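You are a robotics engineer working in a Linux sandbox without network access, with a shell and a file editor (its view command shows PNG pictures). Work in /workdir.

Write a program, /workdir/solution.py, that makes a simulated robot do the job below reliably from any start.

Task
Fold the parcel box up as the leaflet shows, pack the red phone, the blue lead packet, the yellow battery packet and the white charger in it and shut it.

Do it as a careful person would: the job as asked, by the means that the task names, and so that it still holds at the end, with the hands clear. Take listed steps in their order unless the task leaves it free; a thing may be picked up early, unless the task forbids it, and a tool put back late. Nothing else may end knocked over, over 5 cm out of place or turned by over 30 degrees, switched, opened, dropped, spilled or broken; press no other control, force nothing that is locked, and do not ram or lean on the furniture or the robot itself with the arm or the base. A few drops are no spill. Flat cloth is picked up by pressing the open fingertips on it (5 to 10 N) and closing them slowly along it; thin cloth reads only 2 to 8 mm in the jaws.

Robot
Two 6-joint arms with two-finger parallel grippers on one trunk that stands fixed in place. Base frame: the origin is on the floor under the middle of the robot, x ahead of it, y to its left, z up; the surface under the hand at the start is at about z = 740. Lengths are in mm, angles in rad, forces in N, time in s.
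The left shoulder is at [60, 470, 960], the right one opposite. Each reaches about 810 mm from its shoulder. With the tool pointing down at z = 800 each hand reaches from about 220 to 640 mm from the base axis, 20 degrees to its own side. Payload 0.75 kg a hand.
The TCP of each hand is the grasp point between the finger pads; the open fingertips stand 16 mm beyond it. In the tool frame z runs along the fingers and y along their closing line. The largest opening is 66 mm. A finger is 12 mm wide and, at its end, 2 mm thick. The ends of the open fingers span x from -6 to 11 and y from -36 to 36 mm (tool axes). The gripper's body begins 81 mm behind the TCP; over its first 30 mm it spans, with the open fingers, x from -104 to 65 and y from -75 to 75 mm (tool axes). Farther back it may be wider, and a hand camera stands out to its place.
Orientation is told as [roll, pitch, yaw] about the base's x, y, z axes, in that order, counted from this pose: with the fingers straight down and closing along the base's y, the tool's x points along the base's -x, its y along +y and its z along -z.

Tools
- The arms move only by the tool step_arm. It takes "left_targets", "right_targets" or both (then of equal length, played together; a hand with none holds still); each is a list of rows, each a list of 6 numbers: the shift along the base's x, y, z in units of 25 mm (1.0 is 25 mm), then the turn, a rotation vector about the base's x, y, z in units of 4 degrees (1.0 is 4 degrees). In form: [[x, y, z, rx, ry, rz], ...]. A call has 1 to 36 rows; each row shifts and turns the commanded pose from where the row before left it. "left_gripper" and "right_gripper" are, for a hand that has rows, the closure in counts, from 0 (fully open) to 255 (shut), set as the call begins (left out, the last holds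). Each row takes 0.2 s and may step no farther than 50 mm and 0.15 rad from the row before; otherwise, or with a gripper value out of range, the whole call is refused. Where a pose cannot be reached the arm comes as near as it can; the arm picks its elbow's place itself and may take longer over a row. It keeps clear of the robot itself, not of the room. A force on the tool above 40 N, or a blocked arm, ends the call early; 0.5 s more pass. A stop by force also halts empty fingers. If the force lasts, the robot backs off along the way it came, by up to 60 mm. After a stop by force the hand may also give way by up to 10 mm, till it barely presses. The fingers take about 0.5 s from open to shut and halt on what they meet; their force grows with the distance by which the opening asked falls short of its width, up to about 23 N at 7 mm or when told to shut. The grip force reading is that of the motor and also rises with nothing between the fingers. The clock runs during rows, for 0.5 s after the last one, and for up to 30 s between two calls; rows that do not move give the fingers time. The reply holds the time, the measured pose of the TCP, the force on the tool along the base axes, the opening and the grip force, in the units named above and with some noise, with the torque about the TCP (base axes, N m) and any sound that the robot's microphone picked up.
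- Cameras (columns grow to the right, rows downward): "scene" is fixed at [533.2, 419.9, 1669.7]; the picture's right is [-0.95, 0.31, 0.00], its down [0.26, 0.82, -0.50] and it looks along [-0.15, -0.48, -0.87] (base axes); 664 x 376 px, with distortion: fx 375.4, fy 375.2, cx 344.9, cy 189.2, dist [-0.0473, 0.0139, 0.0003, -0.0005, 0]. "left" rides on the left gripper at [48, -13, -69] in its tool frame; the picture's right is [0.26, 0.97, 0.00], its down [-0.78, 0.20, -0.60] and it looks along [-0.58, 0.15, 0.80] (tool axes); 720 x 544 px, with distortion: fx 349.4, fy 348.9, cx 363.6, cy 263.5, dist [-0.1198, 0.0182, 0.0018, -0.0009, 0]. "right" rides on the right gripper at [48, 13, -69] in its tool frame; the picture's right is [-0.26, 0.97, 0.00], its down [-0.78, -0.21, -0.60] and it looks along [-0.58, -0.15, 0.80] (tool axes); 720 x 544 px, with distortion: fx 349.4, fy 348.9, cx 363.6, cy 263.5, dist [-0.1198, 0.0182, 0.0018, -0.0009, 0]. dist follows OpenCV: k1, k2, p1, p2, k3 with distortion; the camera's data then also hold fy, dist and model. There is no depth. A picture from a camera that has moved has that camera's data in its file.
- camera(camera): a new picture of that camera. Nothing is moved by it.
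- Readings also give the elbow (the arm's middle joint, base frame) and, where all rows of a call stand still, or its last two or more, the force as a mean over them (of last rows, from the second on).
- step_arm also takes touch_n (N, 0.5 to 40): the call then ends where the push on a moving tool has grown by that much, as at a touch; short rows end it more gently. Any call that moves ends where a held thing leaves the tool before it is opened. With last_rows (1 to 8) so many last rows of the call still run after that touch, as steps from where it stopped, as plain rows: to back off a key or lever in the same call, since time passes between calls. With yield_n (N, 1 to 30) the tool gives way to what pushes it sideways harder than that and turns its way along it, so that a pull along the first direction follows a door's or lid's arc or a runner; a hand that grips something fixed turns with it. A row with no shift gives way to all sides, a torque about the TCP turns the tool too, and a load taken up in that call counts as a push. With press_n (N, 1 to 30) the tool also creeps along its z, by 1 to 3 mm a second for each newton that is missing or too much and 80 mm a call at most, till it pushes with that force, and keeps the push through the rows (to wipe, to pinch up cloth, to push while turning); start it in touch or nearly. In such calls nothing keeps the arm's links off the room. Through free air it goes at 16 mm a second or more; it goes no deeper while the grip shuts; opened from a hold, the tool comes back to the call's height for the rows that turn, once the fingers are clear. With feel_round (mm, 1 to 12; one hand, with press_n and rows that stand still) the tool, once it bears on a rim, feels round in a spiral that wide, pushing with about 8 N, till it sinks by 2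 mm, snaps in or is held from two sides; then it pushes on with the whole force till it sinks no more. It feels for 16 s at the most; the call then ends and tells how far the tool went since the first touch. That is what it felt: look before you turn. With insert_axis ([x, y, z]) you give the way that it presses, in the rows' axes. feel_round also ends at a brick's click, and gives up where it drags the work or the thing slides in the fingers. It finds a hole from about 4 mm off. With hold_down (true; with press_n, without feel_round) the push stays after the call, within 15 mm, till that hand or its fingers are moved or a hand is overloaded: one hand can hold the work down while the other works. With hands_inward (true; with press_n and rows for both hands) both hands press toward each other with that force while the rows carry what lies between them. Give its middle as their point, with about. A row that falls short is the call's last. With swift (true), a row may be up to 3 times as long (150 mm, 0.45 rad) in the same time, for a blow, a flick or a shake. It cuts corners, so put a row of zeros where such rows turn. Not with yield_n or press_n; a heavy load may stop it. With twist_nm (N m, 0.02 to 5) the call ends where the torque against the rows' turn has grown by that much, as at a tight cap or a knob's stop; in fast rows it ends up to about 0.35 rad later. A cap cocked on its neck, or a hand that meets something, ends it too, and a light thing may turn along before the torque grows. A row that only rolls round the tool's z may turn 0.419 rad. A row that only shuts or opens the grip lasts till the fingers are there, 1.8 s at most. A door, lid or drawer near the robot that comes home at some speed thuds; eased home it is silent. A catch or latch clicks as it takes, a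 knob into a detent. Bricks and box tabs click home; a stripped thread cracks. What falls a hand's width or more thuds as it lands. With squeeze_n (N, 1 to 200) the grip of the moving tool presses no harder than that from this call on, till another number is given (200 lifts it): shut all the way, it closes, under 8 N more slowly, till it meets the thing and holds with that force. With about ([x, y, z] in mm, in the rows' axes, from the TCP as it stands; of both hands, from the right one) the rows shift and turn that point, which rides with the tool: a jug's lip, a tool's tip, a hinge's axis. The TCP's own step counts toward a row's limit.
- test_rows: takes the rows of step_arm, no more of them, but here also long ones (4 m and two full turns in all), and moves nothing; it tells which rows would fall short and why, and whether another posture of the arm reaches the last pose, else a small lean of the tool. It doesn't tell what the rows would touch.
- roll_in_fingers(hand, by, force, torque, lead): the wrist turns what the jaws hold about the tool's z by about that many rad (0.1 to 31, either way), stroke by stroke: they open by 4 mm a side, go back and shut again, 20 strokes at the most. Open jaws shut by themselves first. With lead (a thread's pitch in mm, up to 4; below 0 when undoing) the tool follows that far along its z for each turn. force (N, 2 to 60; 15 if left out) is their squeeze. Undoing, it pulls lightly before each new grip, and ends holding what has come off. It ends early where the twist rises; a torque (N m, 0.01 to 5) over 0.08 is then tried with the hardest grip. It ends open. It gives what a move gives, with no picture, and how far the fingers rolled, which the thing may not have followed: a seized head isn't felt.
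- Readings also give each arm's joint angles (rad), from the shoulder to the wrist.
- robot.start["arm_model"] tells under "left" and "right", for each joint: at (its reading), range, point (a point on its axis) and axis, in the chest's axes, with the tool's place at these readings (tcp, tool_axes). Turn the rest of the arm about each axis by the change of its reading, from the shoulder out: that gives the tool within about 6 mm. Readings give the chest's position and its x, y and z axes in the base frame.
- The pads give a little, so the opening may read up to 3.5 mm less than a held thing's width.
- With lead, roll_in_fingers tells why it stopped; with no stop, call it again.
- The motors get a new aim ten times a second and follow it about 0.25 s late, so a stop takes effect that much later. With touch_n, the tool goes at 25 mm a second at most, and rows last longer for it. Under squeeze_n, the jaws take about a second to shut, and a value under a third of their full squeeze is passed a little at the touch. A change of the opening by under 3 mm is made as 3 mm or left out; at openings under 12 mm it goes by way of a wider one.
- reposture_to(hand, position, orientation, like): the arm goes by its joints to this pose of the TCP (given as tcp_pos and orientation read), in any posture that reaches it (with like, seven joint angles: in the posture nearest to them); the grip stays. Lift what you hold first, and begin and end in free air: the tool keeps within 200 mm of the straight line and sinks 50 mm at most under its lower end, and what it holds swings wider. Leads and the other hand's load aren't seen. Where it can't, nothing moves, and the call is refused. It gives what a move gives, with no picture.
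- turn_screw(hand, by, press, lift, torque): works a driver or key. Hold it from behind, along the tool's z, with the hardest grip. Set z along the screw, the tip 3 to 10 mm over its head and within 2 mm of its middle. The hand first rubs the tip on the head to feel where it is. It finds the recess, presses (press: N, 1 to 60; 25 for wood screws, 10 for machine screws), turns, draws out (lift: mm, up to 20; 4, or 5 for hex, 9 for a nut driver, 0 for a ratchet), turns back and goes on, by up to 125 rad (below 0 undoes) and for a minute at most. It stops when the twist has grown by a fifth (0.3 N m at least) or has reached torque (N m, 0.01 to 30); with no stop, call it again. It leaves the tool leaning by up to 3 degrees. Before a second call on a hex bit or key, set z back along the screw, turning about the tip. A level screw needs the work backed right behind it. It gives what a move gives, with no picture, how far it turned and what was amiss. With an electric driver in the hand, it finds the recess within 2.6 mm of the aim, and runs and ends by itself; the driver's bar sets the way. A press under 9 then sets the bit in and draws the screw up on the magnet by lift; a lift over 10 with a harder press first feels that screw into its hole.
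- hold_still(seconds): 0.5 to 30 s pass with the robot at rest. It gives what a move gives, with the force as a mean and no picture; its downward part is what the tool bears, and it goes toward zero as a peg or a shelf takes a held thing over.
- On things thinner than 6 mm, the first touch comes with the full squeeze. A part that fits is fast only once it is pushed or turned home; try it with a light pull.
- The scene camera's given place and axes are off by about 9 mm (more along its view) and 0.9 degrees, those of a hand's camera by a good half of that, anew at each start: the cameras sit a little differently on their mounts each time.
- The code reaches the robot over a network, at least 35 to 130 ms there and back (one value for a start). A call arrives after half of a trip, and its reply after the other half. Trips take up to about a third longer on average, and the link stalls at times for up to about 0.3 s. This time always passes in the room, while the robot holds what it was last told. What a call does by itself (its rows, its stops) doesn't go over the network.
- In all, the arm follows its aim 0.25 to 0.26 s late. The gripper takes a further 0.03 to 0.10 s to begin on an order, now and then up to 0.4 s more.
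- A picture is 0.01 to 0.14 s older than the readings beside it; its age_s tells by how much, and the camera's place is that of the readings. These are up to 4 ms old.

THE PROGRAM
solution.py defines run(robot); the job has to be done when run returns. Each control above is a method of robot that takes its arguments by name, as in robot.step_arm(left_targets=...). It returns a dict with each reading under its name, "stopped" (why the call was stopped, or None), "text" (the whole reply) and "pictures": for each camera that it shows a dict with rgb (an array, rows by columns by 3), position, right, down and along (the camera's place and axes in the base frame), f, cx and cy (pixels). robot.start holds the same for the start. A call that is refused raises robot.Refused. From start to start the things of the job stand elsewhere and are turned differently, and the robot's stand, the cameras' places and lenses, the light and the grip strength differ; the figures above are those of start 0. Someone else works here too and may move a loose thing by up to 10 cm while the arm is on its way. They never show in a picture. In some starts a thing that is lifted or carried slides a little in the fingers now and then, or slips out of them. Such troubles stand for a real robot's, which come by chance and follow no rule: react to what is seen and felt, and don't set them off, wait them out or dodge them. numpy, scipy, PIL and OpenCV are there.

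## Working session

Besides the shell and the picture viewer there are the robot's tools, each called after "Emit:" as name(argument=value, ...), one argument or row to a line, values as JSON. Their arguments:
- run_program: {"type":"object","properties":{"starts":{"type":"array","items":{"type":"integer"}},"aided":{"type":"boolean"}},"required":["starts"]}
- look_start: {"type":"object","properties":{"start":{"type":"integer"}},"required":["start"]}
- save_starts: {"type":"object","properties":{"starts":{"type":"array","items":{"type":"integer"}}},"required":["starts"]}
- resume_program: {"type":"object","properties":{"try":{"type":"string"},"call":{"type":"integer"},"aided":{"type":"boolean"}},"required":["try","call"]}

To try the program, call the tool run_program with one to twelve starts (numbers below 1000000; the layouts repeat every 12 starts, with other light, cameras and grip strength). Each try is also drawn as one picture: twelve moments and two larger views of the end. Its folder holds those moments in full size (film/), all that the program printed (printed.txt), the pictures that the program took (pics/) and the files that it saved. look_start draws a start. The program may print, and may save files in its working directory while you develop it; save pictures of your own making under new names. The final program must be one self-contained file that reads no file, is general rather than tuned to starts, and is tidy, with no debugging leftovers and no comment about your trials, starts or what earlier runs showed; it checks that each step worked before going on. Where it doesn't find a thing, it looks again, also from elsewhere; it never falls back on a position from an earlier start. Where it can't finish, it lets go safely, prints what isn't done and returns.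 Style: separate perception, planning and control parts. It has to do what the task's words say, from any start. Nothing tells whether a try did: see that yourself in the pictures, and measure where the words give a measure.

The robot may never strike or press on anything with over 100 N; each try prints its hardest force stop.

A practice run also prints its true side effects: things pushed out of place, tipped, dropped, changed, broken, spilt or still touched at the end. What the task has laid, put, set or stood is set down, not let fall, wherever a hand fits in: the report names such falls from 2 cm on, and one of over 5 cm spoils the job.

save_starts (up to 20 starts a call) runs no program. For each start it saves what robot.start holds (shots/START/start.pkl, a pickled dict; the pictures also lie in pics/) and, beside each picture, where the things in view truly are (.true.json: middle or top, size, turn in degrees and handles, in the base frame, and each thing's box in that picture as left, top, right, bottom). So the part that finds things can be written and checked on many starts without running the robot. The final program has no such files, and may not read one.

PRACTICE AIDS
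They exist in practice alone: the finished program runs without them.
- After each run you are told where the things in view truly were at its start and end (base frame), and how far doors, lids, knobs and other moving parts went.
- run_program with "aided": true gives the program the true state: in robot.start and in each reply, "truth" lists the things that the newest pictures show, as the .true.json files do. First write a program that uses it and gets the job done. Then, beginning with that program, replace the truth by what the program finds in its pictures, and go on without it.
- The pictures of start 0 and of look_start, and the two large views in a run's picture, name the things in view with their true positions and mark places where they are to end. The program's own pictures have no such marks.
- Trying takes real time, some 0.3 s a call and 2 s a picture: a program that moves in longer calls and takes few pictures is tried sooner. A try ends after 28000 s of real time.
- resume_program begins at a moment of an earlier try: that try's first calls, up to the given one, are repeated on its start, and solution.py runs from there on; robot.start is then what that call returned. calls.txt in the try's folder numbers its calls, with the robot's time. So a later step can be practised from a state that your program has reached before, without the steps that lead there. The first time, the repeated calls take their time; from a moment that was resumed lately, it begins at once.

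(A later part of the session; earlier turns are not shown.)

Emit:
run_program(
  starts=[11],
  aided=true,
)

```text
start 11: the program ran to its end; ended at 12 s after 15 calls; force stops 0; side effects: none; picture: runs/003_start11/film.png
truly, at the start (base frame, mm): parcel box middle [431.0, -116.0, 741.0], turned 178.0 degrees; red phone middle [404.0, 221.0, 748.0], turned 88.0 degrees; parcel box inside top [430.0, -118.0, 743.0], turned 178.0 degrees; blue lead packet middle [607.0, 268.0, 750.0], turned 153.0 degrees; yellow battery packet middle [577.0, 161.0, 748.0], turned 170.0 degrees; white charger middle [546.0, 387.0, 752.0], turned -101.0 degrees; parcel box right side middle [301.0, -111.0, 741.0], turned to 0.0 degrees (shut 90.0, open 0.0); parcel box right front ear middle [305.0, -4.0, 741.0], turned to -0.0 degrees (shut 90.0, open 0.0); parcel box right back ear middle [298.0, -219.0, 741.0], turned to 0.0 degrees (shut 90.0, open 0.0); parcel box front wall middle [434.0, -7.0, 741.0], turned to -0.0 degrees (shut 90.0, open 0.0); parcel box wall top middle [436.0, 24.0, 741.0], turned to -0.0 degrees (shut 90.0, open 0.0); parcel box inner wall middle [437.0, 54.0, 741.0], turned to -0.0 degrees (shut 90.0, open 0.0); parcel box back wall middle [427.0, -225.0, 741.0], turned to -0.0 degrees (shut 90.0, open 0.0); parcel box right lid wing middle [305.0, -328.0, 741.0], turned to 0.0 degrees (shut 90.0, open 0.0); parcel box left side middle [560.0, -121.0, 741.0], turned to 0.0 degrees (shut 90.0, open 0.0); parcel box left front ear middle [563.0, -13.0, 741.0], turned to -0.0 degrees (shut 90.0, open 0.0)
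truly, at the end (base frame, mm): parcel box middle [431.0, -116.0, 741.0], turned 178.0 degrees; red phone middle [404.0, 221.0, 748.0], turned 88.0 degrees; parcel box inside top [430.0, -118.0, 743.0], turned 178.0 degrees; blue lead packet middle [607.0, 268.0, 750.0], turned 153.0 degrees; yellow battery packet middle [577.0, 161.0, 748.0], turned 170.0 degrees; white charger middle [546.0, 387.0, 752.0], turned -101.0 degrees; parcel box back wall middle [427.0, -225.0, 741.0], turned to -0.0 degrees (shut 90.0, open 0.0); parcel box left back ear middle [556.0, -228.0, 741.0], turned to 0.0 degrees (shut 90.0, open 0.0); parcel box lid middle [423.0, -329.0, 741.0], turned to 0.0 degrees (shut 90.0, open 0.0); parcel box right back ear middle [298.0, -219.0, 741.0], turned to 0.0 degrees (shut 90.0, open 0.0); parcel box left side middle [560.0, -121.0, 741.0], turned to 0.0 degrees (shut 90.0, open 0.0); parcel box right side middle [301.0, -111.0, 741.0], turned to 0.0 degrees (shut 90.0, open 0.0); parcel box left lid wing middle [541.0, -337.0, 741.0], turned to 0.0 degrees (shut 90.0, open 0.0); parcel box right lid wing middle [305.0, -328.0, 741.0], turned to 0.0 degrees (shut 90.0, open 0.0); parcel box front wall middle [434.0, -7.0, 741.0], turned to -0.0 degrees (shut 90.0, open 0.0); parcel box wall top middle [436.0, 24.0, 741.0], turned to -0.0 degrees (shut 90.0, open 0.0)
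truly, parts that move: parcel box right side turns from 90 (shut) to 0 (open) degrees: 0 at the start, 0 to 0 on the way, 0 at the end; parcel box right front ear turns from 90 (shut) to 0 (open) degrees: -0 at the start, -0 to -0 on the way, -0 at the end; parcel box right back ear turns from 90 (shut) to 0 (open) degrees: 0 at the start, 0 to 0 on the way, 0 at the end; parcel box front wall turns from 90 (shut) to 0 (open) degrees: -0 at the start, -0 to -0 on the way, -0 at the end; parcel box wall top turns from 90 (shut) to 0 (open) degrees: -0 at the start, -0 to -0 on the way, -0 at the end; parcel box inner wall turns from 90 (shut) to 0 (open) degrees: -0 at the start, -0 to -0 on the way, -0 at the end; parcel box back wall turns from 90 (shut) to 0 (open) degrees: -0 at the start, -0 to -0 on the way, -0 at the end; parcel box right lid wing turns from 90 (shut) to 0 (open) degrees: 0 at the start, 0 to 0 on the way, 0 at the end
3.0], 'size': [176.0, 126.0], 'yaw': 178.0}, {'name': 'blue lead packet', 'centre': [607.0, 268.0, 750.0], 'size': [42.0, 85.0, 20.0], 'yaw': 153.0, 'tilt': 0, 'foot_top_z': [740.0, 760.0]}, {'name': 'yellow battery packet', 'centre': [577.0, 161.0, 748.0], 'size': [44.0, 66.0, 16.0], 'yaw': 170.0, 'tilt': 0, 'foot_top_z': [740.0, 756.0]}, {'name': 'white charger', 'centre': [546.0, 387.0, 752.0], 'size': [40.0, 52.0, 24.0], 'yaw': -101.0, 'tilt': 0, 'foot_top_z': [740.0, 764.0]}, {'name': 'parcel box back wall', 'centre': [427.0, -225.0, 741.0], 'moves': 'turns', 'axis': [-1.0, 0.04, 0.0], 'pivot': [428.0, -197.0, 741.0], 'now': -0.0, 'shut_open': [90.0, 0.0]}, {'name': 'parcel box left back ear', 'centre': [556.0, -228.0, 741.0], 'handles': [[544.0, -250.0, 741.0]], 'moves': 'turns', 'axis': [-1.0, 0.04, 0.0], 'pivot': [557.0, -199.0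, 741.0], 'now': 0.0, 'shut_open': [90.0, 0.0]}, {'name': 'parcel box lid', 'centre': [423.0, -329.0, 741.0], 'moves': 'turns', 'axis': [-1.0, 0.04, 0.0], 'pivot': [426.0, -252.0, 741.0], 'now': 0.0, 'shut_open': [90.0, 0.0]}, {'name': 'parcel box right back ear', 'centre': [298.0, -219.0, 741.0], 'handles': [[301.0, -242.0, 741.0]], 'moves': 'turns', 'axis': [-1.0, 0.04, 0.0], 'pivot': [298.0, -189.0, 741.0], 'now': 0.0, 'shut_open': [90.0, 0.0]}, {'name': 'parcel box left side', 'centre': [560.0, -121.0, 741.0], 'moves': 'turns', 'axis': [-0.04, -1.0, 0.0], 'pivot': [532.0, -120.0, 741.0], 'now': 0.0, 'shut_open': [90.0, 0.0]}, {'name': 'parcel box right side', 'centre': [301.0, -111.0, 741.0], 'moves': 'turns', 'axis': [0.04, 1.0, 0.0], 'pivot': [329.0, -112.0, 741.0], 'now': 0.0, 'shut_open': [90.0, 0.0]}, {'name': 'parcel box left lid wing', 'centre': [541.0, -337.0, 741.0], 'handles': [[558.0, -350.0, 741.0]], 'moves': 'turns', 'axis': [-0.04, -1.0, 0.0], 'pivot': [520.0, -333.0, 741.0], 'now': 0.0, 'shut_open': [90.0, 0.0]}, {'name': 'parcel box right lid wing', 'centre': [305.0, -328.0, 741.0], 'handles': [[286.0, -341.0, 741.0]], 'moves': 'turns', 'axis': [0.04, 1.0, 0.0], 'pivot': [326.0, -326.0, 741.0], 'now': 0.0, 'shut_open': [90.0, 0.0]}, {'name': 'parcel box front wall', 'centre': [434.0, -7.0, 741.0], 'moves': 'turns', 'axis': [1.0, -0.04, 0.0], 'pivot': [433.0, -34.0, 741.0], 'now': -0.0, 'shut_open': [90.0, 0.0]}, {'name': 'parcel box wall top', 'centre': [436.0, 24.0, 741.0], 'moves': 'turns', 'axis': [1.0, -0.04, 0.0], 'pivot': [435.0, 21.0, 741.0], 'now': -0.0, 'shut_open': [90.0, 0.0]}], 'pictures': {}}
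```

```bash
cd /workdir; ls -R runs/003_start11; cut -c1-600 runs/003_start11/printed.txt | head -70; cat runs/003_start11/calls.txt | cut -c1-200
```

```text
runs/003_start11:
calls.txt
film
film.png
pics
printed.txt
solution.py

runs/003_start11/film:
00_0s.png
01_0s.png
02_7s.png
03_7s.png
04_7s.png
05_12s.png
06_12s.png
07_12s.png
08_12s.png
09_12s.png
10_12s.png
11_12s.png

runs/003_start11/pics:
000_left.json
000_left.png
000_right.json
000_right.png
000_scene.json
000_scene.png
002_right.json
002_right.png
004_right.json
004_right.png
006_right.json
006_right.png
009_right.json
009_right.png
011_right.json
011_right.png
017_scene.json
017_scene.png
['Refused', 'start']
time: 2.0
left_tcp_pos: [338.0, 247.0, 1062.8]
left_orientation: [0.008, 0.007, 0.0]
left_ft_force: [0.2, 1.3, 0.0]
left_wrist_torque: [-0.08, 0.0, -0.01]
left_gripper_width: 66.0
left_grasp_force: 0.1
left_joint angles: [0.675, -0.003, 0.0, 1.566, -0.002, 1.59, 0.675]
left_elbow: [105.8, 432.8, 1260.1]
right_tcp_pos: [476.1, -62.1, 960.2]
right_orientation: [0.005, -0.423, 0.176]
right_ft_force: [-8.1, -8.8, -1.7]
right_wrist_torque: [-0.08, 0.15, -0.08]
right_gripper_width: 66.0
right_grasp_force: 0.1
right_joint angles: [0.864, 0.597, 0.0, 1.08, -0.284, 1.141, 0.763]
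right_elbow: [202.0, -303.9, 1174.9]
right joints allow a turn about the tool's z of: [2.269, -3.665]
chest position: [0.1, 0.1, 959.8]
chest axes: [[1.0, 0.0, 0.0], [0.0, 1.0, 0.0], [0.0, 0.0, 1.0]]
dict_keys(['stopped', 'text', 'time', 'left_tcp_pos', 'left_orientation', 'left_ft_force', 'left_wrist_torque', 'left_gripper_width', 'left_grasp_force', 'left_joint angles', 'left_elbow', 'right_tcp_pos', 'right_orientation', 'right_ft_force', 'right_wrist_torque', 'right_gripper_width', 'right_grasp_force', 'right_joint angles', 'right_elbow', "right joints allow a turn about the tool's z of", 'chest position', 'chest axes', 'truth', 'pictures']) dict_keys([])
err [-3.9 -2.1  0.2] [0.1232526  0.79759462 0.20339444]
time: 3.5
left_tcp_pos: [338.0, 247.0, 1062.9]
left_orientation: [0.008, 0.007, 0.0]
left_ft_force: [0.4, 0.8, -0.5]
left_wrist_torque: [-0.08, 0.03, -0.03]
left_gripper_width: 66.0
left_grasp_force: 0.1
left_joint angles: [0.677, -0.003, 0.0, 1.566, -0.002, 1.59, 0.675]
left_elbow: [105.8, 432.8, 1260.1]
right_tcp_pos: [559.4, -59.3, 898.8]
right_orientation: [0.003, -0.44, 0.178]
right_ft_force: [-11.5, -11.0, -1.6]
right_wrist_torque: [0.07, -0.13, 0.05]
right_gripper_width: 66.0
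right_grasp_force: 0.0
right_joint angles: [0.759, 0.913, 0.0, 0.712, -0.255, 1.152, 0.641]
right_elbow: [259.0, -281.1, 1095.8]
right joints allow a turn about the tool's z of: [2.269, -3.665]
chest position: [0.1, 0.1, 959.8]
chest axes: [[1.0, 0.0, 0.0], [0.0, 1.0, 0.0], [0.0, 0.0, 1.0]]
dict_keys(['stopped', 'text', 'time', 'left_tcp_pos', 'left_orientation', 'left_ft_force', 'left_wrist_torque', 'left_gripper_width', 'left_grasp_force', 'left_joint angles', 'left_elbow', 'right_tcp_pos', 'right_orientation', 'right_ft_force', 'right_wrist_torque', 'right_gripper_width', 'right_grasp_force', 'right_joint angles', 'right_elbow', "right joints allow a turn about the tool's z of", 'chest position', 'chest axes', 'truth', 'pictures']) dict_keys([])
err [-0.6  0.7 -1.2] [ 0.19008748 -0.17959295  0.27157674]
time: 4.9
left_tcp_pos: [337.9, 247.0, 1062.9]
left_orientation: [0.008, 0.007, 0.0]
left_ft_force: [0.8, 1.7, 0.2]
left_wrist_torque: [-0.06, 0.05, -0.05]
left_gripper_width: 66.0
left_grasp_force: 0.0
left_joint angles: [0.677, -0.003, 0.0, 1.566, -0.002, 1.59, 0.675]
left_elbow: [105.8, 432.8, 1260.1]
right_tcp_pos: [560.7, -118.1, 879.6]
right_orientation: [-0.012, -0.412, 0.18]
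right_ft_force: [12.2, 8.6, -0.8]
right_wrist_torque: [-0.17, 0.08, -0.05]
right_gripper_width: 66.0
right_grasp_force: 0.2
right_joint angles: [0.679, 0.763, 0.0, 1.052, -0.246, 0.979, 0.602]
right_elbow: [255.0, -313.1, 1135.8]
right joints allow a turn about the tool's z of: [2.443, -3.665]
chest position: [0.1, 0.1, 959.8]
chest axes: [[1.0, 0.0, 0.0], [0.0, 1.0, 0.0], [0.0, 0.0, 1.0]]
dict_keys(['stopped', 'text', 'time', 'left_tcp_pos', 'left_orientation', 'left_ft_force', 'left_wrist_torque', 'left_gripper_width', 'left_grasp_force', 'left_joint angles', 'left_elbow', 'right_tcp_pos', 'right_orientation', 'right_ft_force', 'right_wrist_torque', 'right_gripper_width', 'right_grasp_force', 'right_joint angles', 'right_elbow', "right joints allow a turn about the tool's z of", 'chest position', 'chest axes', 'truth', 'pictures']) dict_keys([])
err [  0.7   1.9 -20.4] [-0.86265394  1.26177346  0.03024627]
time: 6.5
left_tcp_pos: [337.9, 246.9, 1062.9]
left_orientation: [0.008, 0.007, 0.0]
1 2.0 s step_arm
2 2.1 s camera
3 3.5 s step_arm
4 3.6 s camera
5 4.9 s step_arm
6 5.0 s camera
7 6.5 s step_arm
8 6.6 s camera
9 9.3 s step_arm
10 9.4 s camera
11 10.3 s step_arm
12 11.1 s step_arm
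13 11.9 s step_arm
14 12.0 s test_rows
15 12.1 s camera
```

View /workdir/runs/003_start11/film.png

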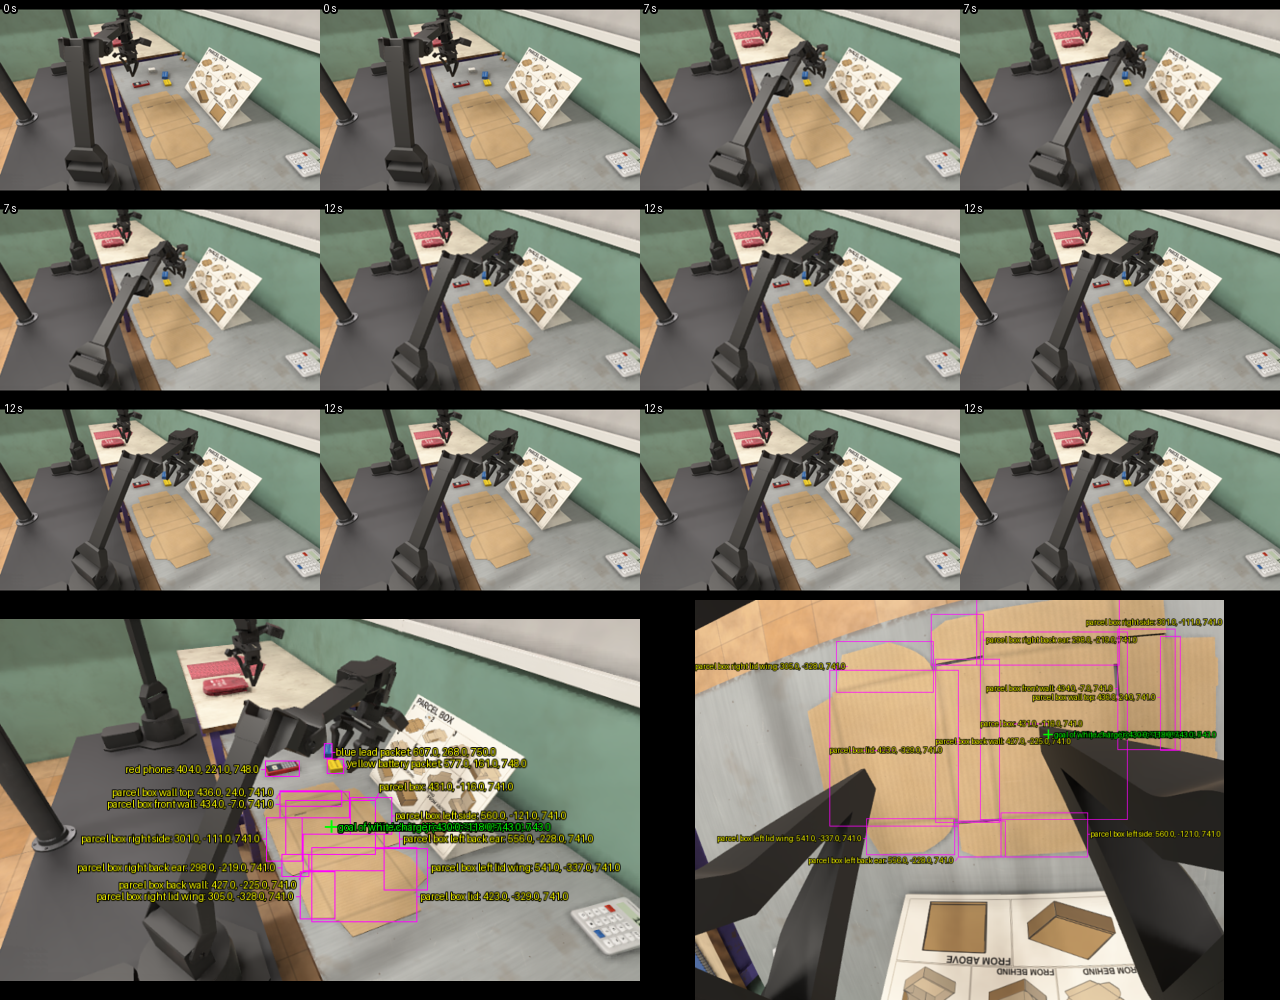

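```bash
cd /workdir; grep -E '^err|^\[' runs/003_start11/printed.txt | cut -c1-200; tail -1 runs/003_start11/printed.txt | cut -c1-900; python3 -c "
import cv2, numpy as np
ims=[cv2.imread(f'runs/003_start11/pics/{n}_right.png')[::-1,::-1] for n in ('002','004','006','009')]
cv2.imwrite('w/a.png',np.vstack([np.hstack(ims[:2]),np.hstack(ims[2:])]))"
```

```text
['Refused', 'start']
err [-3.9 -2.1  0.2] [0.1232526  0.79759462 0.20339444]
err [-0.6  0.7 -1.2] [ 0.19008748 -0.17959295  0.27157674]
err [  0.7   1.9 -20.4] [-0.86265394  1.26177346  0.03024627]
err [ -0.1 -31.3  14.3] [ 0.83494574 -0.88288507 -0.05355468]
err [ 6.2  3.1 -7.7] [-1.08601989  0.50149412 -0.0024214 ]
[436.0, -197.7, 992.5]
[436.0, -197.8, 992.6]
[435.9, -197.9, 992.8]
{'stopped': None, 'text': 'right hand would fall short: row 1 (row 1: joint 5 at its end (1 is at the shoulder); short by 471.0 mm and 0.0 rad; no clear posture reaches the last pose from here)', 'right hand would fall short': 'row 1 (row 1: joint 5 at its end (1 is at the shoulder); short by 471.0 mm and 0.0 rad; no clear posture reaches the last pose from here)', 'truth': [{'name': 'parcel box', 'centre': [431.0, -116.0, 741.0], 'size': [203.0, 163.0, 3.0], 'yaw': 178.0, 'tilt': 0, 'foot_top_z': [740.0, 743.0]}, {'name': 'red phone', 'centre': [404.0, 221.0, 748.0], 'size': [49.0, 112.0, 17.0], 'yaw': 88.0, 'tilt': 0, 'foot_top_z': [740.0, 757.0]}, {'name': 'parcel box inside', 'top': [430.0, -118.0, 743.0], 'size': [176.0, 126.0], 'yaw': 178.0}, {'name': 'blue lead packet', 'centre': [607.0, 268.0, 750.0], 'size': [42.0, 85.0, 20.0], 'yaw': 153.0, 'tilt': 0, 'foot_top_z': [740.0, 760.
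```

View /workdir/w/a.png

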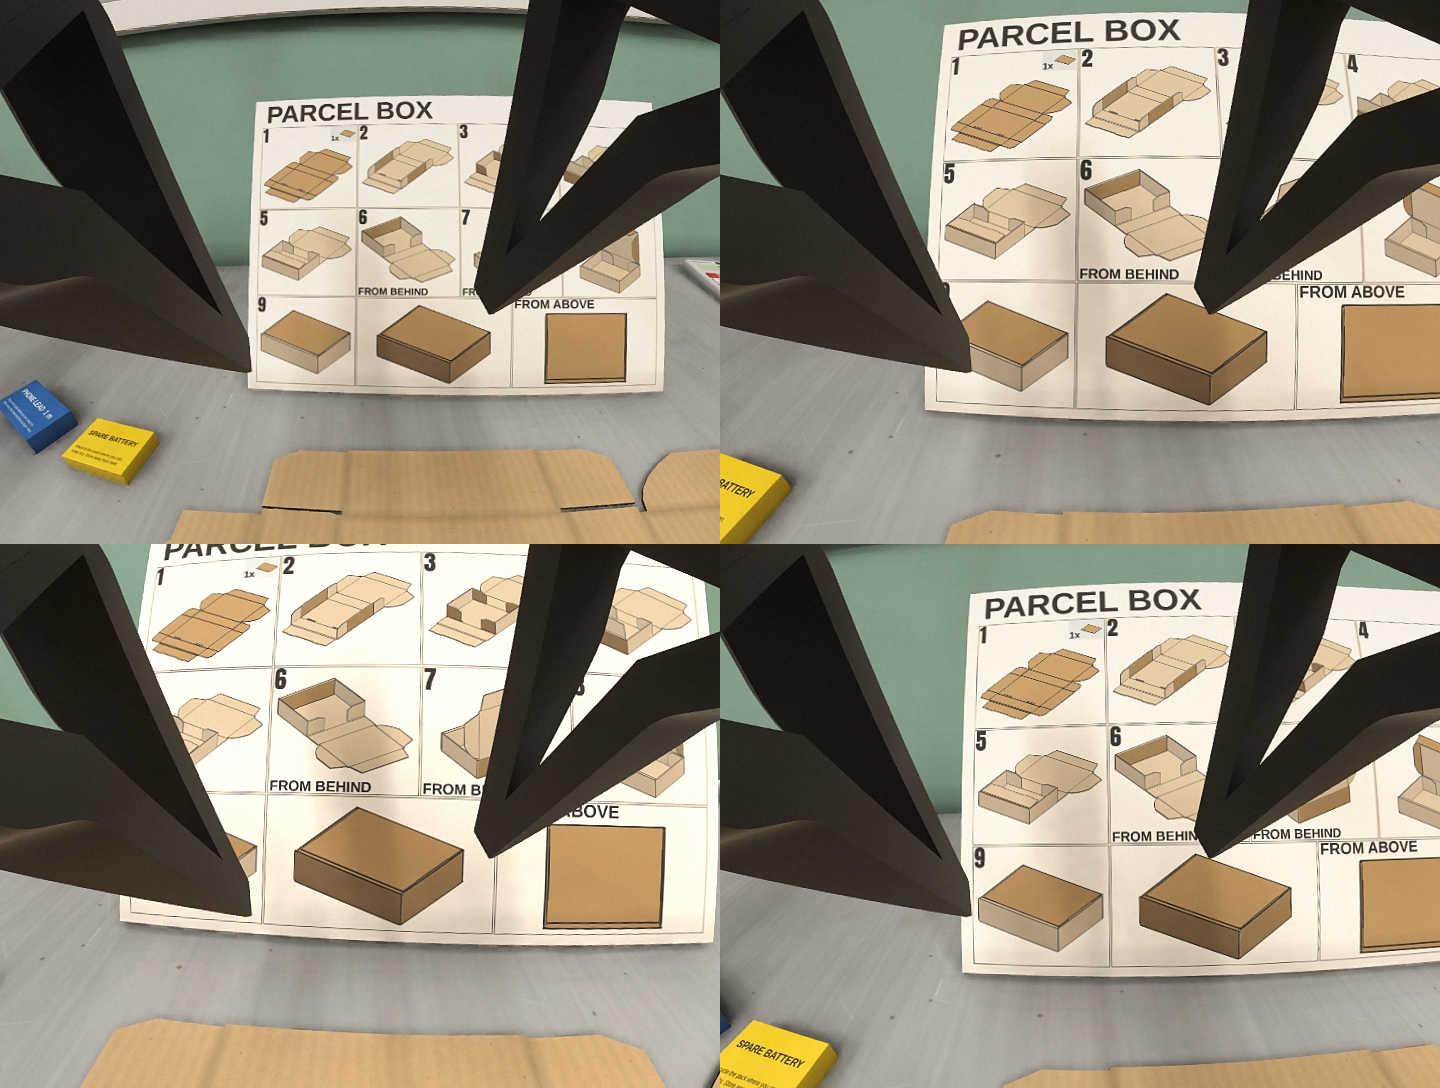

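```bash
cd /workdir; cat > solution.py <<'EOF'
import numpy as np, pickle
from scipy.spatial.transform import Rotation as Rot
R0=np.diag([-1.,1,-1])
def pose(r,h):
    return np.array(r[h+'_tcp_pos']), Rot.from_euler('xyz',r[h+'_orientation']).as_matrix()@R0
def run(robot):
    r=robot.start
    cmd={h:pose(r,h) for h in ('left','right')}
    def go(h,p,R,**k):
        nonlocal r
        p0,Ra=cmd[h]
        d=np.array(p)-p0; w=Rot.from_matrix(R@Ra.T).as_rotvec()
        n=int(max(np.linalg.norm(d)/20,np.linalg.norm(w)/0.1))+1
        rows=[list(d/25/n)+list(np.degrees(w)/4/n)]*n
        r=robot.step_arm(**{h+'_targets':rows},**k)
        cmd[h]=(np.array(p,float),R)
        p1,R1=pose(r,h); print(p,'err',np.round(p1-p,1),np.round(np.degrees(Rot.from_matrix(R1@R.T).as_rotvec()),1),r[h+'_ft_force'],r['stopped'],r[h+'_joint angles'],r['time'])
    Ry=lambda a:Rot.from_euler('y',a,degrees=True).as_matrix()
    Rz=lambda a:Rot.from_euler('z',a,degrees=True).as_matrix()
    R=Rz(10)@Ry(-55)@R0
    go('right',[600,-190,1020],R)
    robot.camera(camera='right')
    go('right',[630,-190,990],R)
    robot.camera(camera='right')
    go('right',[630,-120,990],R)
    robot.camera(camera='right')
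    go('right',[400,-200,900],R0)
    robot.camera(camera='right')
    for p in ([400,-200,850],[400,-200,800],[400,-200,850],[450,-200,850],[400,-200,850],[350,-200,850],[400,-200,850],[400,-150,850],[400,-200,850],[400,-250,850],[400,-200,850],[400,-200,850],[400,-200,852],[400,-200,854],[400,-200,856],[400,-200,858],[400,-200,860],[400,-200,862],[400,-200,864],[400,-200,866]):
        go('right',p,R0)
    go('right',[400,-200,850],R0,right_gripper=255)
    robot.camera(camera='right')
    go('left',[400,-20,850],Rz(-90)@R0,left_gripper=0)
    robot.camera(camera='left')
    go('left',[400,-20,850],Rz(-90)@R0,left_gripper=255)
    robot.camera(camera='left')
    robot.camera(camera='scene')
EOF
```

```text
(no output)
```

Emit:
run_program(
  starts=[11],
)

```text
start 11: the program ran to its end; ended at 38 s after 35 calls; force stops 0; side effects: none; picture: runs/004_start11/film.png
truly, at the start (base frame, mm): parcel box middle [431.0, -116.0, 741.0], turned 178.0 degrees; red phone middle [404.0, 221.0, 748.0], turned 88.0 degrees; parcel box inside top [430.0, -118.0, 743.0], turned 178.0 degrees; blue lead packet middle [607.0, 268.0, 750.0], turned 153.0 degrees; yellow battery packet middle [577.0, 161.0, 748.0], turned 170.0 degrees; white charger middle [546.0, 387.0, 752.0], turned -101.0 degrees; parcel box right side middle [301.0, -111.0, 741.0], turned to 0.0 degrees (shut 90.0, open 0.0); parcel box right front ear middle [305.0, -4.0, 741.0], turned to -0.0 degrees (shut 90.0, open 0.0); parcel box right back ear middle [298.0, -219.0, 741.0], turned to 0.0 degrees (shut 90.0, open 0.0); parcel box front wall middle [434.0, -7.0, 741.0], turned to -0.0 degrees (shut 90.0, open 0.0); parcel box wall top middle [436.0, 24.0, 741.0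], turned to -0.0 degrees (shut 90.0, open 0.0); parcel box inner wall middle [437.0, 54.0, 741.0], turned to -0.0 degrees (shut 90.0, open 0.0); parcel box back wall middle [427.0, -225.0, 741.0], turned to -0.0 degrees (shut 90.0, open 0.0); parcel box right lid wing middle [305.0, -328.0, 741.0], turned to 0.0 degrees (shut 90.0, open 0.0); parcel box left side middle [560.0, -121.0, 741.0], turned to 0.0 degrees (shut 90.0, open 0.0); parcel box left front ear middle [563.0, -13.0, 741.0], turned to -0.0 degrees (shut 90.0, open 0.0)
truly, at the end (base frame, mm): parcel box middle [431.0, -116.0, 741.0], turned 178.0 degrees; red phone middle [404.0, 221.0, 748.0], turned 88.0 degrees; parcel box inside top [430.0, -118.0, 743.0], turned 178.0 degrees; parcel box front wall middle [434.0, -7.0, 741.0], turned to -0.0 degrees (shut 90.0, open 0.0); parcel box wall top middle [436.0, 24.0, 741.0], turned to -0.0 degrees (shut 90.0, open 0.0); parcel box back wall middle [427.0, -225.0, 741.0], turned to -0.0 degrees (shut 90.0, open 0.0); parcel box inner wall middle [437.0, 54.0, 741.0], turned to -0.0 degrees (shut 90.0, open 0.0); parcel box right front ear middle [305.0, -4.0, 741.0], turned to -0.0 degrees (shut 90.0, open 0.0); parcel box right back ear middle [298.0, -219.0, 741.0], turned to 0.0 degrees (shut 90.0, open 0.0); parcel box lid middle [423.0, -329.0, 741.0], turned to 0.0 degrees (shut 90.0, open 0.0); parcel box right side middle [301.0, -111.0, 741.0], turned to 0.0 degrees (shut 90.0, open 0.0); parcel box left front ear middle [563.0, -13.0, 741.0], turned to -0.0 degrees (shut 90.0, open 0.0); parcel box right lid wing middle [305.0, -328.0, 741.0], turned to 0.0 degrees (shut 90.0, open 0.0); parcel box left back ear middle [556.0, -228.0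, 741.0], turned to 0.0 degrees (shut 90.0, open 0.0); parcel box left side middle [560.0, -121.0, 741.0], turned to 0.0 degrees (shut 90.0, open 0.0); parcel box left lid wing middle [541.0, -337.0, 741.0], turned to 0.0 degrees (shut 90.0, open 0.0)
truly, parts that move: parcel box right side turns from 90 (shut) to 0 (open) degrees: 0 at the start, 0 to 0 on the way, 0 at the end; parcel box right front ear turns from 90 (shut) to 0 (open) degrees: -0 at the start, -0 to -0 on the way, -0 at the end; parcel box right back ear turns from 90 (shut) to 0 (open) degrees: 0 at the start, 0 to 0 on the way, 0 at the end; parcel box front wall turns from 90 (shut) to 0 (open) degrees: -0 at the start, -0 to -0 on the way, -0 at the end; parcel box wall top turns from 90 (shut) to 0 (open) degrees: -0 at the start, -0 to -0 on the way, -0 at the end; parcel box inner wall turns from 90 (shut) to 0 (open) degrees: -0 at the start, -0 to -0 on the way, -0 at the end; parcel box back wall turns from 90 (shut) to 0 (open) degrees: -0 at the start, -0 to -0 on the way, -0 at the end; parcel box right lid wing turns from 90 (shut) to 0 (open) degrees: 0 at the start, 0 to 0 on the way, 0 at the end
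091, 0.604] 15.3
[400, -200, 850] err [-3.6 -4.1 -7.4] [-0.5  1.2 -0.2] [7.4, 5.8, -1.8] None [0.667, 0.44, 0.0, 1.709, 0.007, 1.016, 0.663] 16.6
[350, -200, 850] err [-3.  -2.9 -4.1] [-0.4  1.  -0.2] [6.5, 5.3, -2.2] None [0.745, 0.333, 0.0, 1.874, 0.009, 0.951, 0.744] 17.8
[400, -200, 850] err [-6.2 -2.7  3.9] [ 0.5 -0.  -0.2] [-6.1, -4.3, -0.6] None [0.672, 0.403, 0.0, 1.726, 0.007, 1.007, 0.67] 19.0
[400, -150, 850] err [-3.7 -4.4  4.2] [ 0.5 -0.  -0.2] [-6.3, -6.2, -0.5] None [0.75, 0.497, 0.0, 1.564, 0.007, 1.075, 0.749] 20.2
[400, -200, 850] err [-3.9 -1.7 -7.4] [-0.5  1.2 -0.2] [7.0, 5.7, -1.4] None [0.67, 0.443, 0.0, 1.702, 0.007, 1.019, 0.668] 21.4
[400, -250, 850] err [-3.1  0.  -5.2] [-0.3  1.2 -0.1] [7.9, 4.3, -1.7] None [0.576, 0.363, 0.0, 1.829, 0.009, 0.969, 0.571] 22.6
[400, -200, 850] err [-3.9 -3.7  3. ] [ 0.5 -0.  -0.2] [-6.0, -6.0, -0.1] None [0.667, 0.407, 0.0, 1.723, 0.009, 1.007, 0.665] 23.8
[400, -200, 850] err [-3.6 -3.2  3.1] [ 0.5 -0.  -0.2] [-6.5, -6.0, -0.1] None [0.667, 0.408, 0.0, 1.721, 0.009, 1.007, 0.665] 24.6
[400, -200, 852] err [-3.7 -2.8  2. ] [ 0.5  0.1 -0.2] [-5.4, -5.2, -0.9] None [0.668, 0.408, 0.0, 1.717, 0.009, 1.014, 0.667] 25.4
[400, -200, 854] err [-4.5 -3.3  0.4] [ 0.2  0.4 -0.2] [-5.6, -3.8, -0.6] None [0.668, 0.408, 0.0, 1.716, 0.009, 1.021, 0.667] 26.2
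[400, -200, 856] err [-5.1 -3.8 -0.9] [ 0.1  0.6 -0.2] [-4.7, -4.1, -2.0] None [0.668, 0.408, 0.0, 1.714, 0.009, 1.028, 0.667] 27.0
[400, -200, 858] err [-4.2 -3.1 -1.3] [ 0.1  0.5 -0.2] [-4.6, -3.1, -2.3] None [0.668, 0.408, 0.0, 1.707, 0.009, 1.033, 0.667] 27.8
[400, -200, 860] err [-4.8 -3.5 -3. ] [-0.1  0.7 -0.2] [-3.1, -3.2, -2.7] None [0.668, 0.408, 0.0, 1.707, 0.009, 1.038, 0.667] 28.6
[400, -200, 862] err [-5.1 -3.7 -4.8] [-0.2  0.8 -0.2] [-1.7, -2.1, -2.8] None [0.668, 0.408, 0.0, 1.705, 0.009, 1.042, 0.667] 29.4
[400, -200, 864] err [-5.5 -4.5 -6.7] [-0.3  1.1 -0.2] [-2.0, -1.1, -3.6] None [0.668, 0.408, 0.0, 1.705, 0.009, 1.047, 0.667] 30.2
[400, -200, 866] err [-5.9 -4.8 -8.4] [-0.4  1.2 -0.2] [-1.5, -1.3, -4.0] None [0.668, 0.407, 0.0, 1.703, 0.009, 1.051, 0.667] 31.0
[400, -200, 850] err [-0.7 -0.5  6.8] [ 0.8 -0.4 -0.2] [1.7, 1.7, 3.7] None [0.668, 0.408, 0.0, 1.707, 0.009, 1.014, 0.667] 32.4
[400, -20, 850] err [5.6 5.6 8.3] [-1.   0.4  1.4] [-6.0, 14.9, 5.7] None [0.946, 1.089, 0.0, 0.442, 0.017, 1.6, -0.6] 36.7
[400, -20, 850] err [ 4.9  7.3 -5.8] [-0.   1.2  1. ] [-0.2, 6.7, 1.3] None [0.944, 1.117, 0.0, 0.433, 0.017, 1.604, -0.611] 38.0
```

```bash
cd /workdir; head -9 runs/004_start11/printed.txt; ls runs/004_start11/pics/*.png; python3 -c "
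import cv2, numpy as np, glob
f=sorted(glob.glob('runs/004_start11/pics/*_right.png'))[1:]
g=sorted(glob.glob('runs/004_start11/pics/*_left.png'))[1:]
ims=[cv2.imread(n)[::-1,::-1] for n in f+g]
cv2.imwrite('w/a.png',np.vstack([np.hstack(ims[:2]),np.hstack(ims[2:4])]))
cv2.imwrite('w/b.png',np.vstack([np.hstack(ims[3:5]),np.hstack(ims[5:7])]))"
```

```text
[600, -190, 1020] err [-2.1  0.8  5.7] [0.6 0.1 0.6] [0.3, 1.0, 3.1] None [0.585, 0.365, 0.0, 1.471, -0.721, 0.492, 0.904] 4.2
[630, -190, 990] err [-4.8 -0.7 -0.9] [0.3 0.8 0.6] [-7.9, -4.5, 0.1] None [0.55, 0.478, 0.0, 1.41, -0.733, 0.442, 0.908] 5.5
[630, -120, 990] err [-1.8 -2.2 -1.9] [0.2 0.4 0.7] [-8.2, -8.5, -1.0] None [0.66, 0.625, 0.0, 1.162, -0.733, 0.585, 0.937] 7.1
[400, -200, 900] err [-2.2 -0.1 -7.5] [-0.4  0.7 -0.1] [7.1, 6.6, -2.0] None [0.674, 0.367, 0.0, 1.641, 0.003, 1.15, 0.672] 10.4
[400, -200, 850] err [-1.3 -0.9  9.5] [ 0.7 -0.5 -0.2] [1.9, 1.4, 3.0] None [0.668, 0.401, 0.0, 1.705, 0.007, 1.021, 0.667] 11.7
[400, -200, 800] err [-0.7 -0.3  8.9] [ 0.7 -0.5 -0.2] [1.6, 1.4, 2.8] None [0.668, 0.497, 0.0, 1.744, 0.007, 0.887, 0.667] 12.9
[400, -200, 850] err [ -7.   -5.9 -10.4] [-0.8  1.5 -0.2] [-0.5, 0.1, -4.1] None [0.668, 0.44, 0.0, 1.721, 0.007, 1.011, 0.667] 14.1
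[450, -200, 850] err [-6.4 -2.5  3.3] [ 0.4 -0.  -0.1] [-7.9, -5.9, -0.4] None [0.606, 0.52, 0.0, 1.529, 0.007, 1.091, 0.604] 15.3
[400, -200, 850] err [-3.6 -4.1 -7.4] [-0.5  1.2 -0.2] [7.4, 5.8, -1.8] None [0.667, 0.44, 0.0, 1.709, 0.007, 1.016, 0.663] 16.6
runs/004_start11/pics/000_left.png
runs/004_start11/pics/000_right.png
runs/004_start11/pics/000_scene.png
runs/004_start11/pics/002_right.png
runs/004_start11/pics/005_right.png
runs/004_start11/pics/007_right.png
runs/004_start11/pics/009_right.png
runs/004_start11/pics/035_right.png
runs/004_start11/pics/038_left.png
runs/004_start11/pics/040_left.png
runs/004_start11/pics/041_scene.png
```

View /workdir/w/a.png

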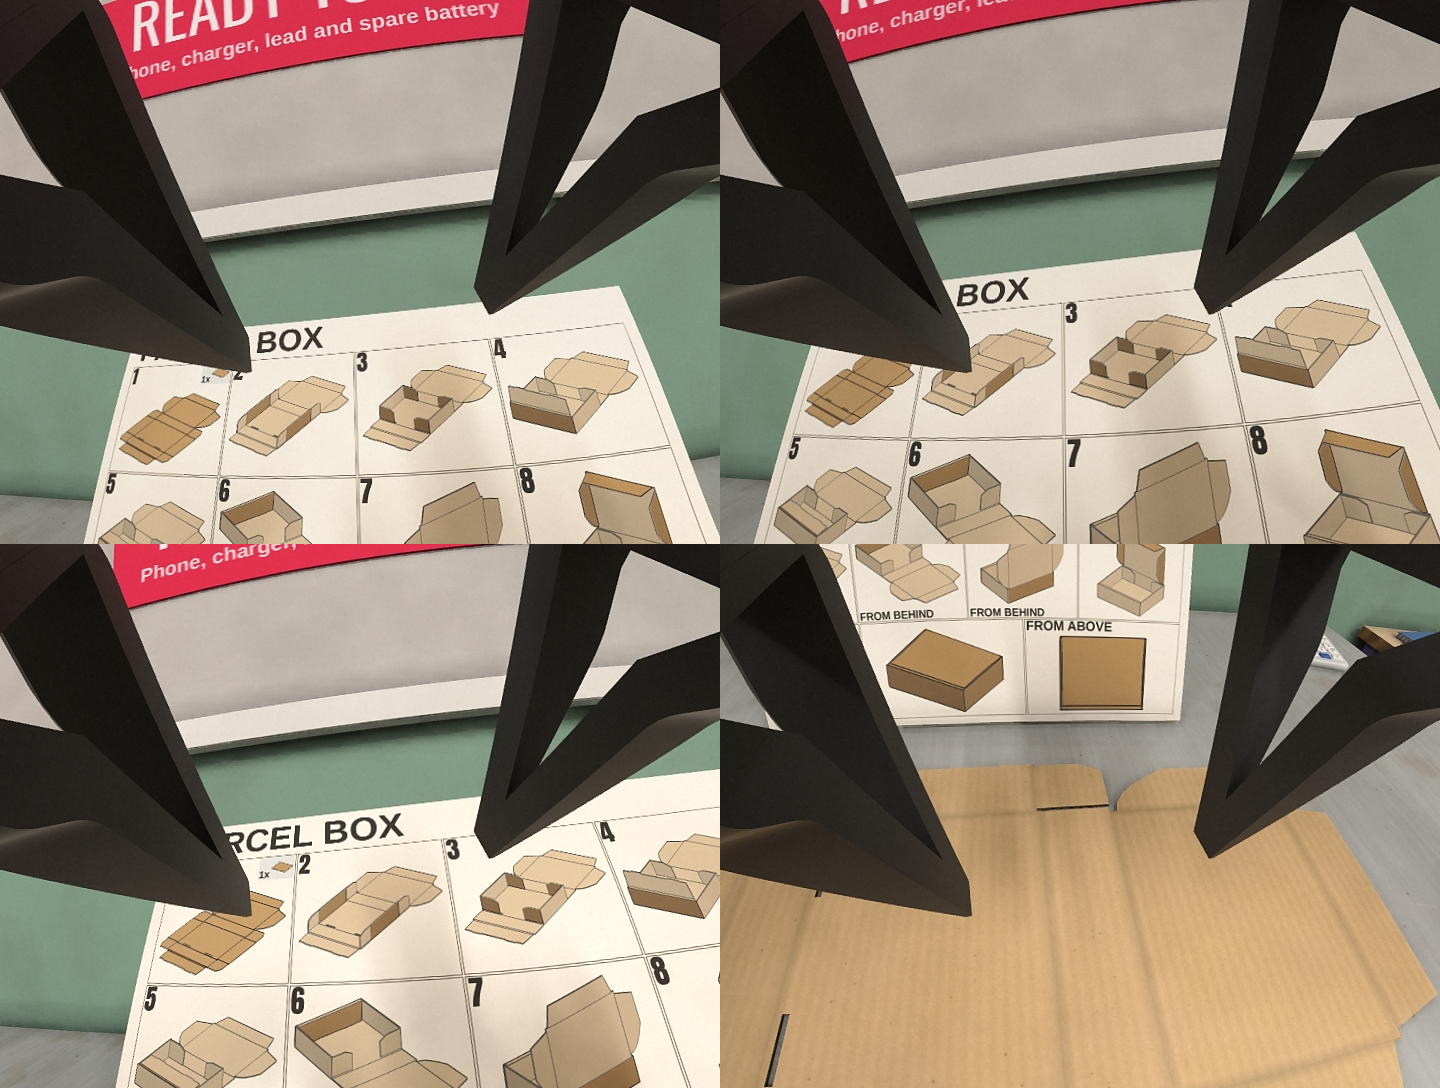

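View /workdir/w/b.png

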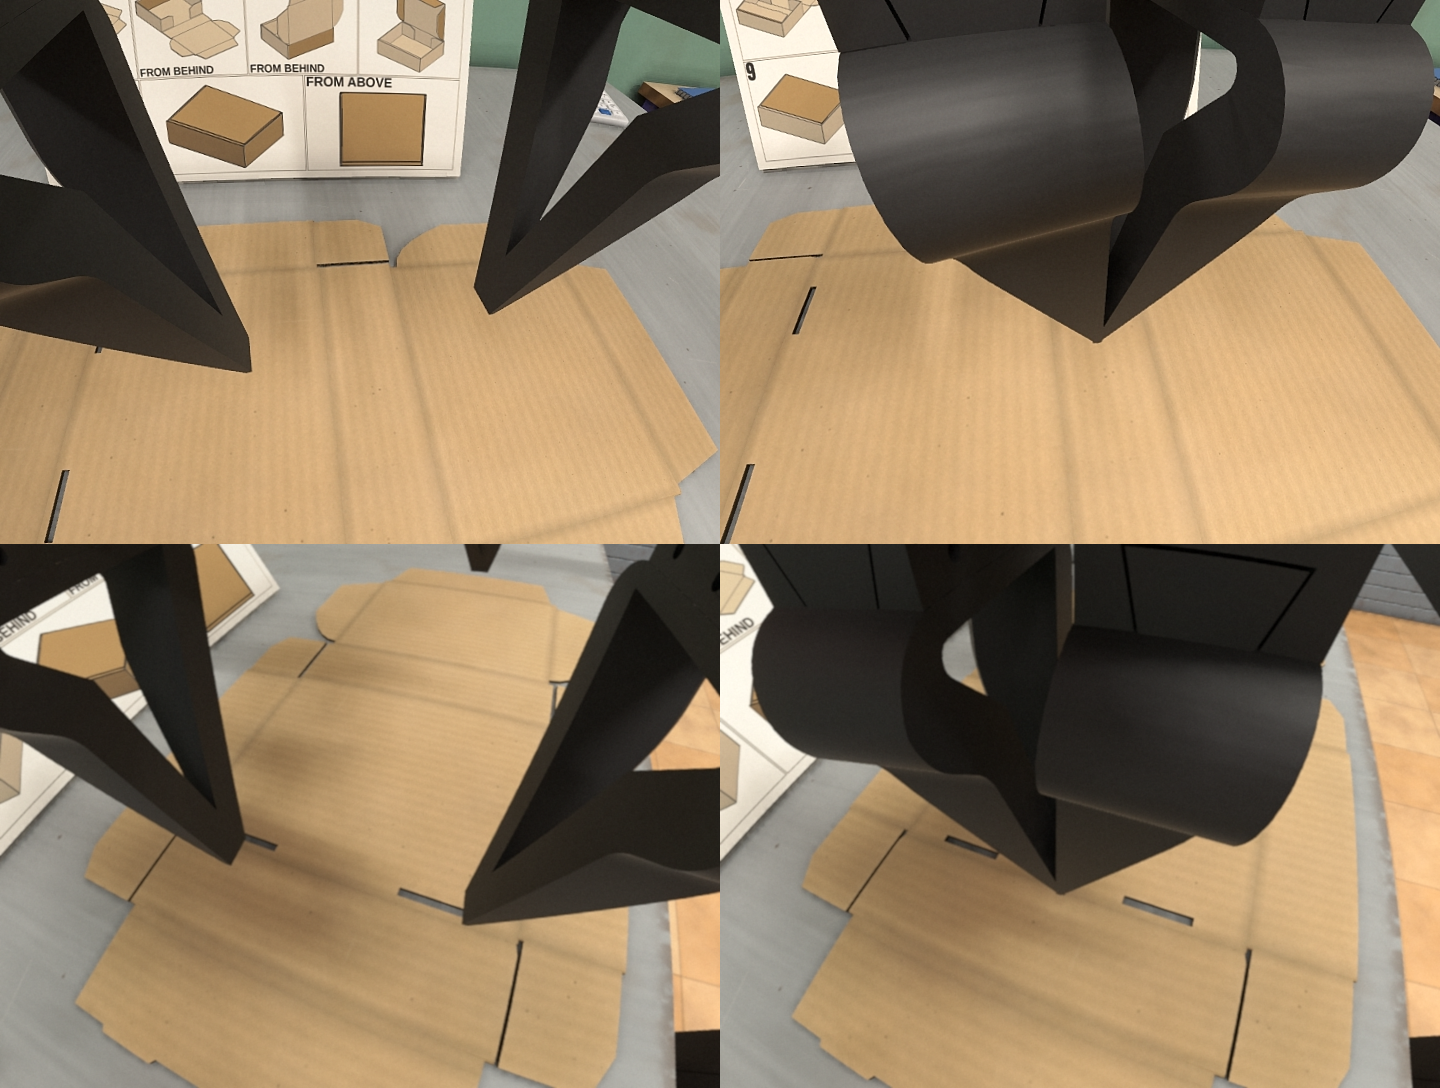

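```bash
cd /workdir
python3 - <<'EOF'
import json, numpy as np, glob, collections, pickle
acc=collections.defaultdict(list)
for f in glob.glob('shots/*/pics/*.true.json'):
  t=json.load(open(f))
  b=[x for x in t['things'] if x['name']=='parcel box']
  if not b: continue
  b=b[0]
  c=np.array(b['centre']); a=np.radians(b['yaw']); R=np.array([[np.cos(a),-np.sin(a),0],[np.sin(a),np.cos(a),0],[0,0,1]])
  for x in t['things']:
    if 'pivot' in x: acc[x['name']].append(np.r_[(R.T@(np.array(x['centre'])-c))[:2],(R.T@(np.array(x['pivot'])-c))[:2]])
for k,v in acc.items(): print(k,len(v),np.round(np.mean(v,0),1))
from scipy.spatial.transform import Rotation as Rot
for s in (0,11):
  d=pickle.load(open(f'shots/{s}/start.pkl','rb'))
  for h in ('left','right'):
    m=d['arm_model'][h]
    # zero configuration
    pts=[np.array(p) for p in m['point']]; ax=[np.array(a) for a in m['axis']]; tcp=np.array(m['tcp']); T=np.array(m['tool_axes']).T
    for j in range(6,-1,-1):
        if j==2: continue
        R=Rot.from_rotvec(-ax[j]/np.linalg.norm(ax[j])*m['at'][j]).as_matrix()
        for k in range(j+1,7): pts[k]=pts[j]+R@(pts[k]-pts[j]); ax[k]=R@ax[k]
        tcp=pts[j]+R@(tcp-pts[j]); T=R@T
    print(h,np.round(pts,1).tolist(),np.round(ax,3).tolist(),np.round(tcp,1),np.round(T,3).tolist())
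EOF
```

```text
parcel box right front ear 36 [ 129.2 -107.5  129.7  -78.1]
parcel box front wall 36 [ 3.000e-01 -1.092e+02  1.000e-01 -8.170e+01]
parcel box wall top 36 [ 3.000e-01 -1.400e+02  1.000e-01 -1.367e+02]
parcel box inner wall 33 [   0.3 -170.4    0.2 -143.3]
parcel box right side 36 [1.291e+02 1.000e-01 1.015e+02 2.000e-01]
parcel box left front ear 30 [-129.  -107.5 -129.6  -78.4]
parcel box right back ear 36 [129.  107.7 129.7  78.4]
parcel box left side 36 [-129.2   -0.2 -101.4    0. ]
parcel box back wall 36 [-1.000e-01  1.092e+02  1.000e-01  8.160e+01]
parcel box left back ear 21 [-129.2  107.4 -129.6   78.1]
parcel box right lid wing 18 [117.8 216.7  96.7 213.5]
parcel box lid 6 [ -1.1 213.4  -0.4 136.8]
left [[60.0, 470.0, -48.1], [60.0, 470.0, 0.0], [60.0, 470.0, 0.0], [119.5, 470.0, 299.9], [119.4, 470.0, 500.0], [119.5, 470.0, 600.0], [119.5, 470.0, 704.7]] [[0.0, 0.0, -1.0], [0.0, 1.0, 0.0], [0.0, 0.0, 0.0], [0.0, 1.0, 0.0], [0.0, -0.0, -1.0], [-0.0, 1.0, 0.0], [-0.0, 0.0, -1.0]] [119.4 470.  799.7] [[1.0, 0.001, -0.001], [-0.001, 1.0, -0.0], [0.001, 0.0, 1.0]]
right [[60.0, -470.0, -48.0], [60.0, -470.0, 0.0], [60.0, -470.0, 0.0], [119.5, -470.0, 299.9], [119.5, -470.0, 500.0], [119.4, -469.9, 600.0], [119.4, -470.0, 704.8]] [[0.0, 0.0, 1.0], [0.0, 1.0, 0.0], [0.0, 0.0, 0.0], [0.0, 1.0, -0.0], [-0.0, 0.0, 1.0], [-0.0, 1.0, -0.0], [-0.0, -0.0, 1.0]] [ 119.3 -470.   799.8] [[1.0, -0.001, -0.001], [0.001, 1.0, -0.0], [0.001, -0.0, 1.0]]
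left [[60.0, 470.0, -48.0], [60.0, 470.0, 0.0], [60.0, 470.0, 0.0], [119.5, 470.0, 300.0], [119.5, 470.0, 500.0], [119.5, 470.0, 600.1], [119.5, 470.0, 704.8]] [[0.0, 0.0, -1.0], [-0.0, 1.0, 0.0], [0.0, 0.0, 0.0], [-0.0, 1.0, 0.0], [0.0, 0.0, -1.0], [-0.0, 1.0, 0.0], [0.0, 0.0, -1.0]] [119.5 470.  799.8] [[1.0, 0.001, -0.001], [-0.001, 1.0, -0.0], [0.001, 0.0, 1.0]]
right [[60.0, -470.0, -48.1], [60.0, -470.0, 0.0], [60.0, -470.0, 0.0], [119.5, -470.0, 300.0], [119.5, -470.0, 500.0], [119.6, -470.0, 600.0], [119.5, -470.0, 704.7]] [[0.0, 0.0, 1.0], [-0.0, 1.0, 0.0], [0.0, 0.0, 0.0], [-0.0, 1.0, -0.0], [-0.0, 0.0, 1.0], [-0.0, 1.0, 0.0], [-0.0, -0.0, 1.0]] [ 119.4 -470.   799.8] [[1.0, -0.001, -0.001], [0.001, 1.0, -0.0], [0.001, 0.0, 1.0]]
```

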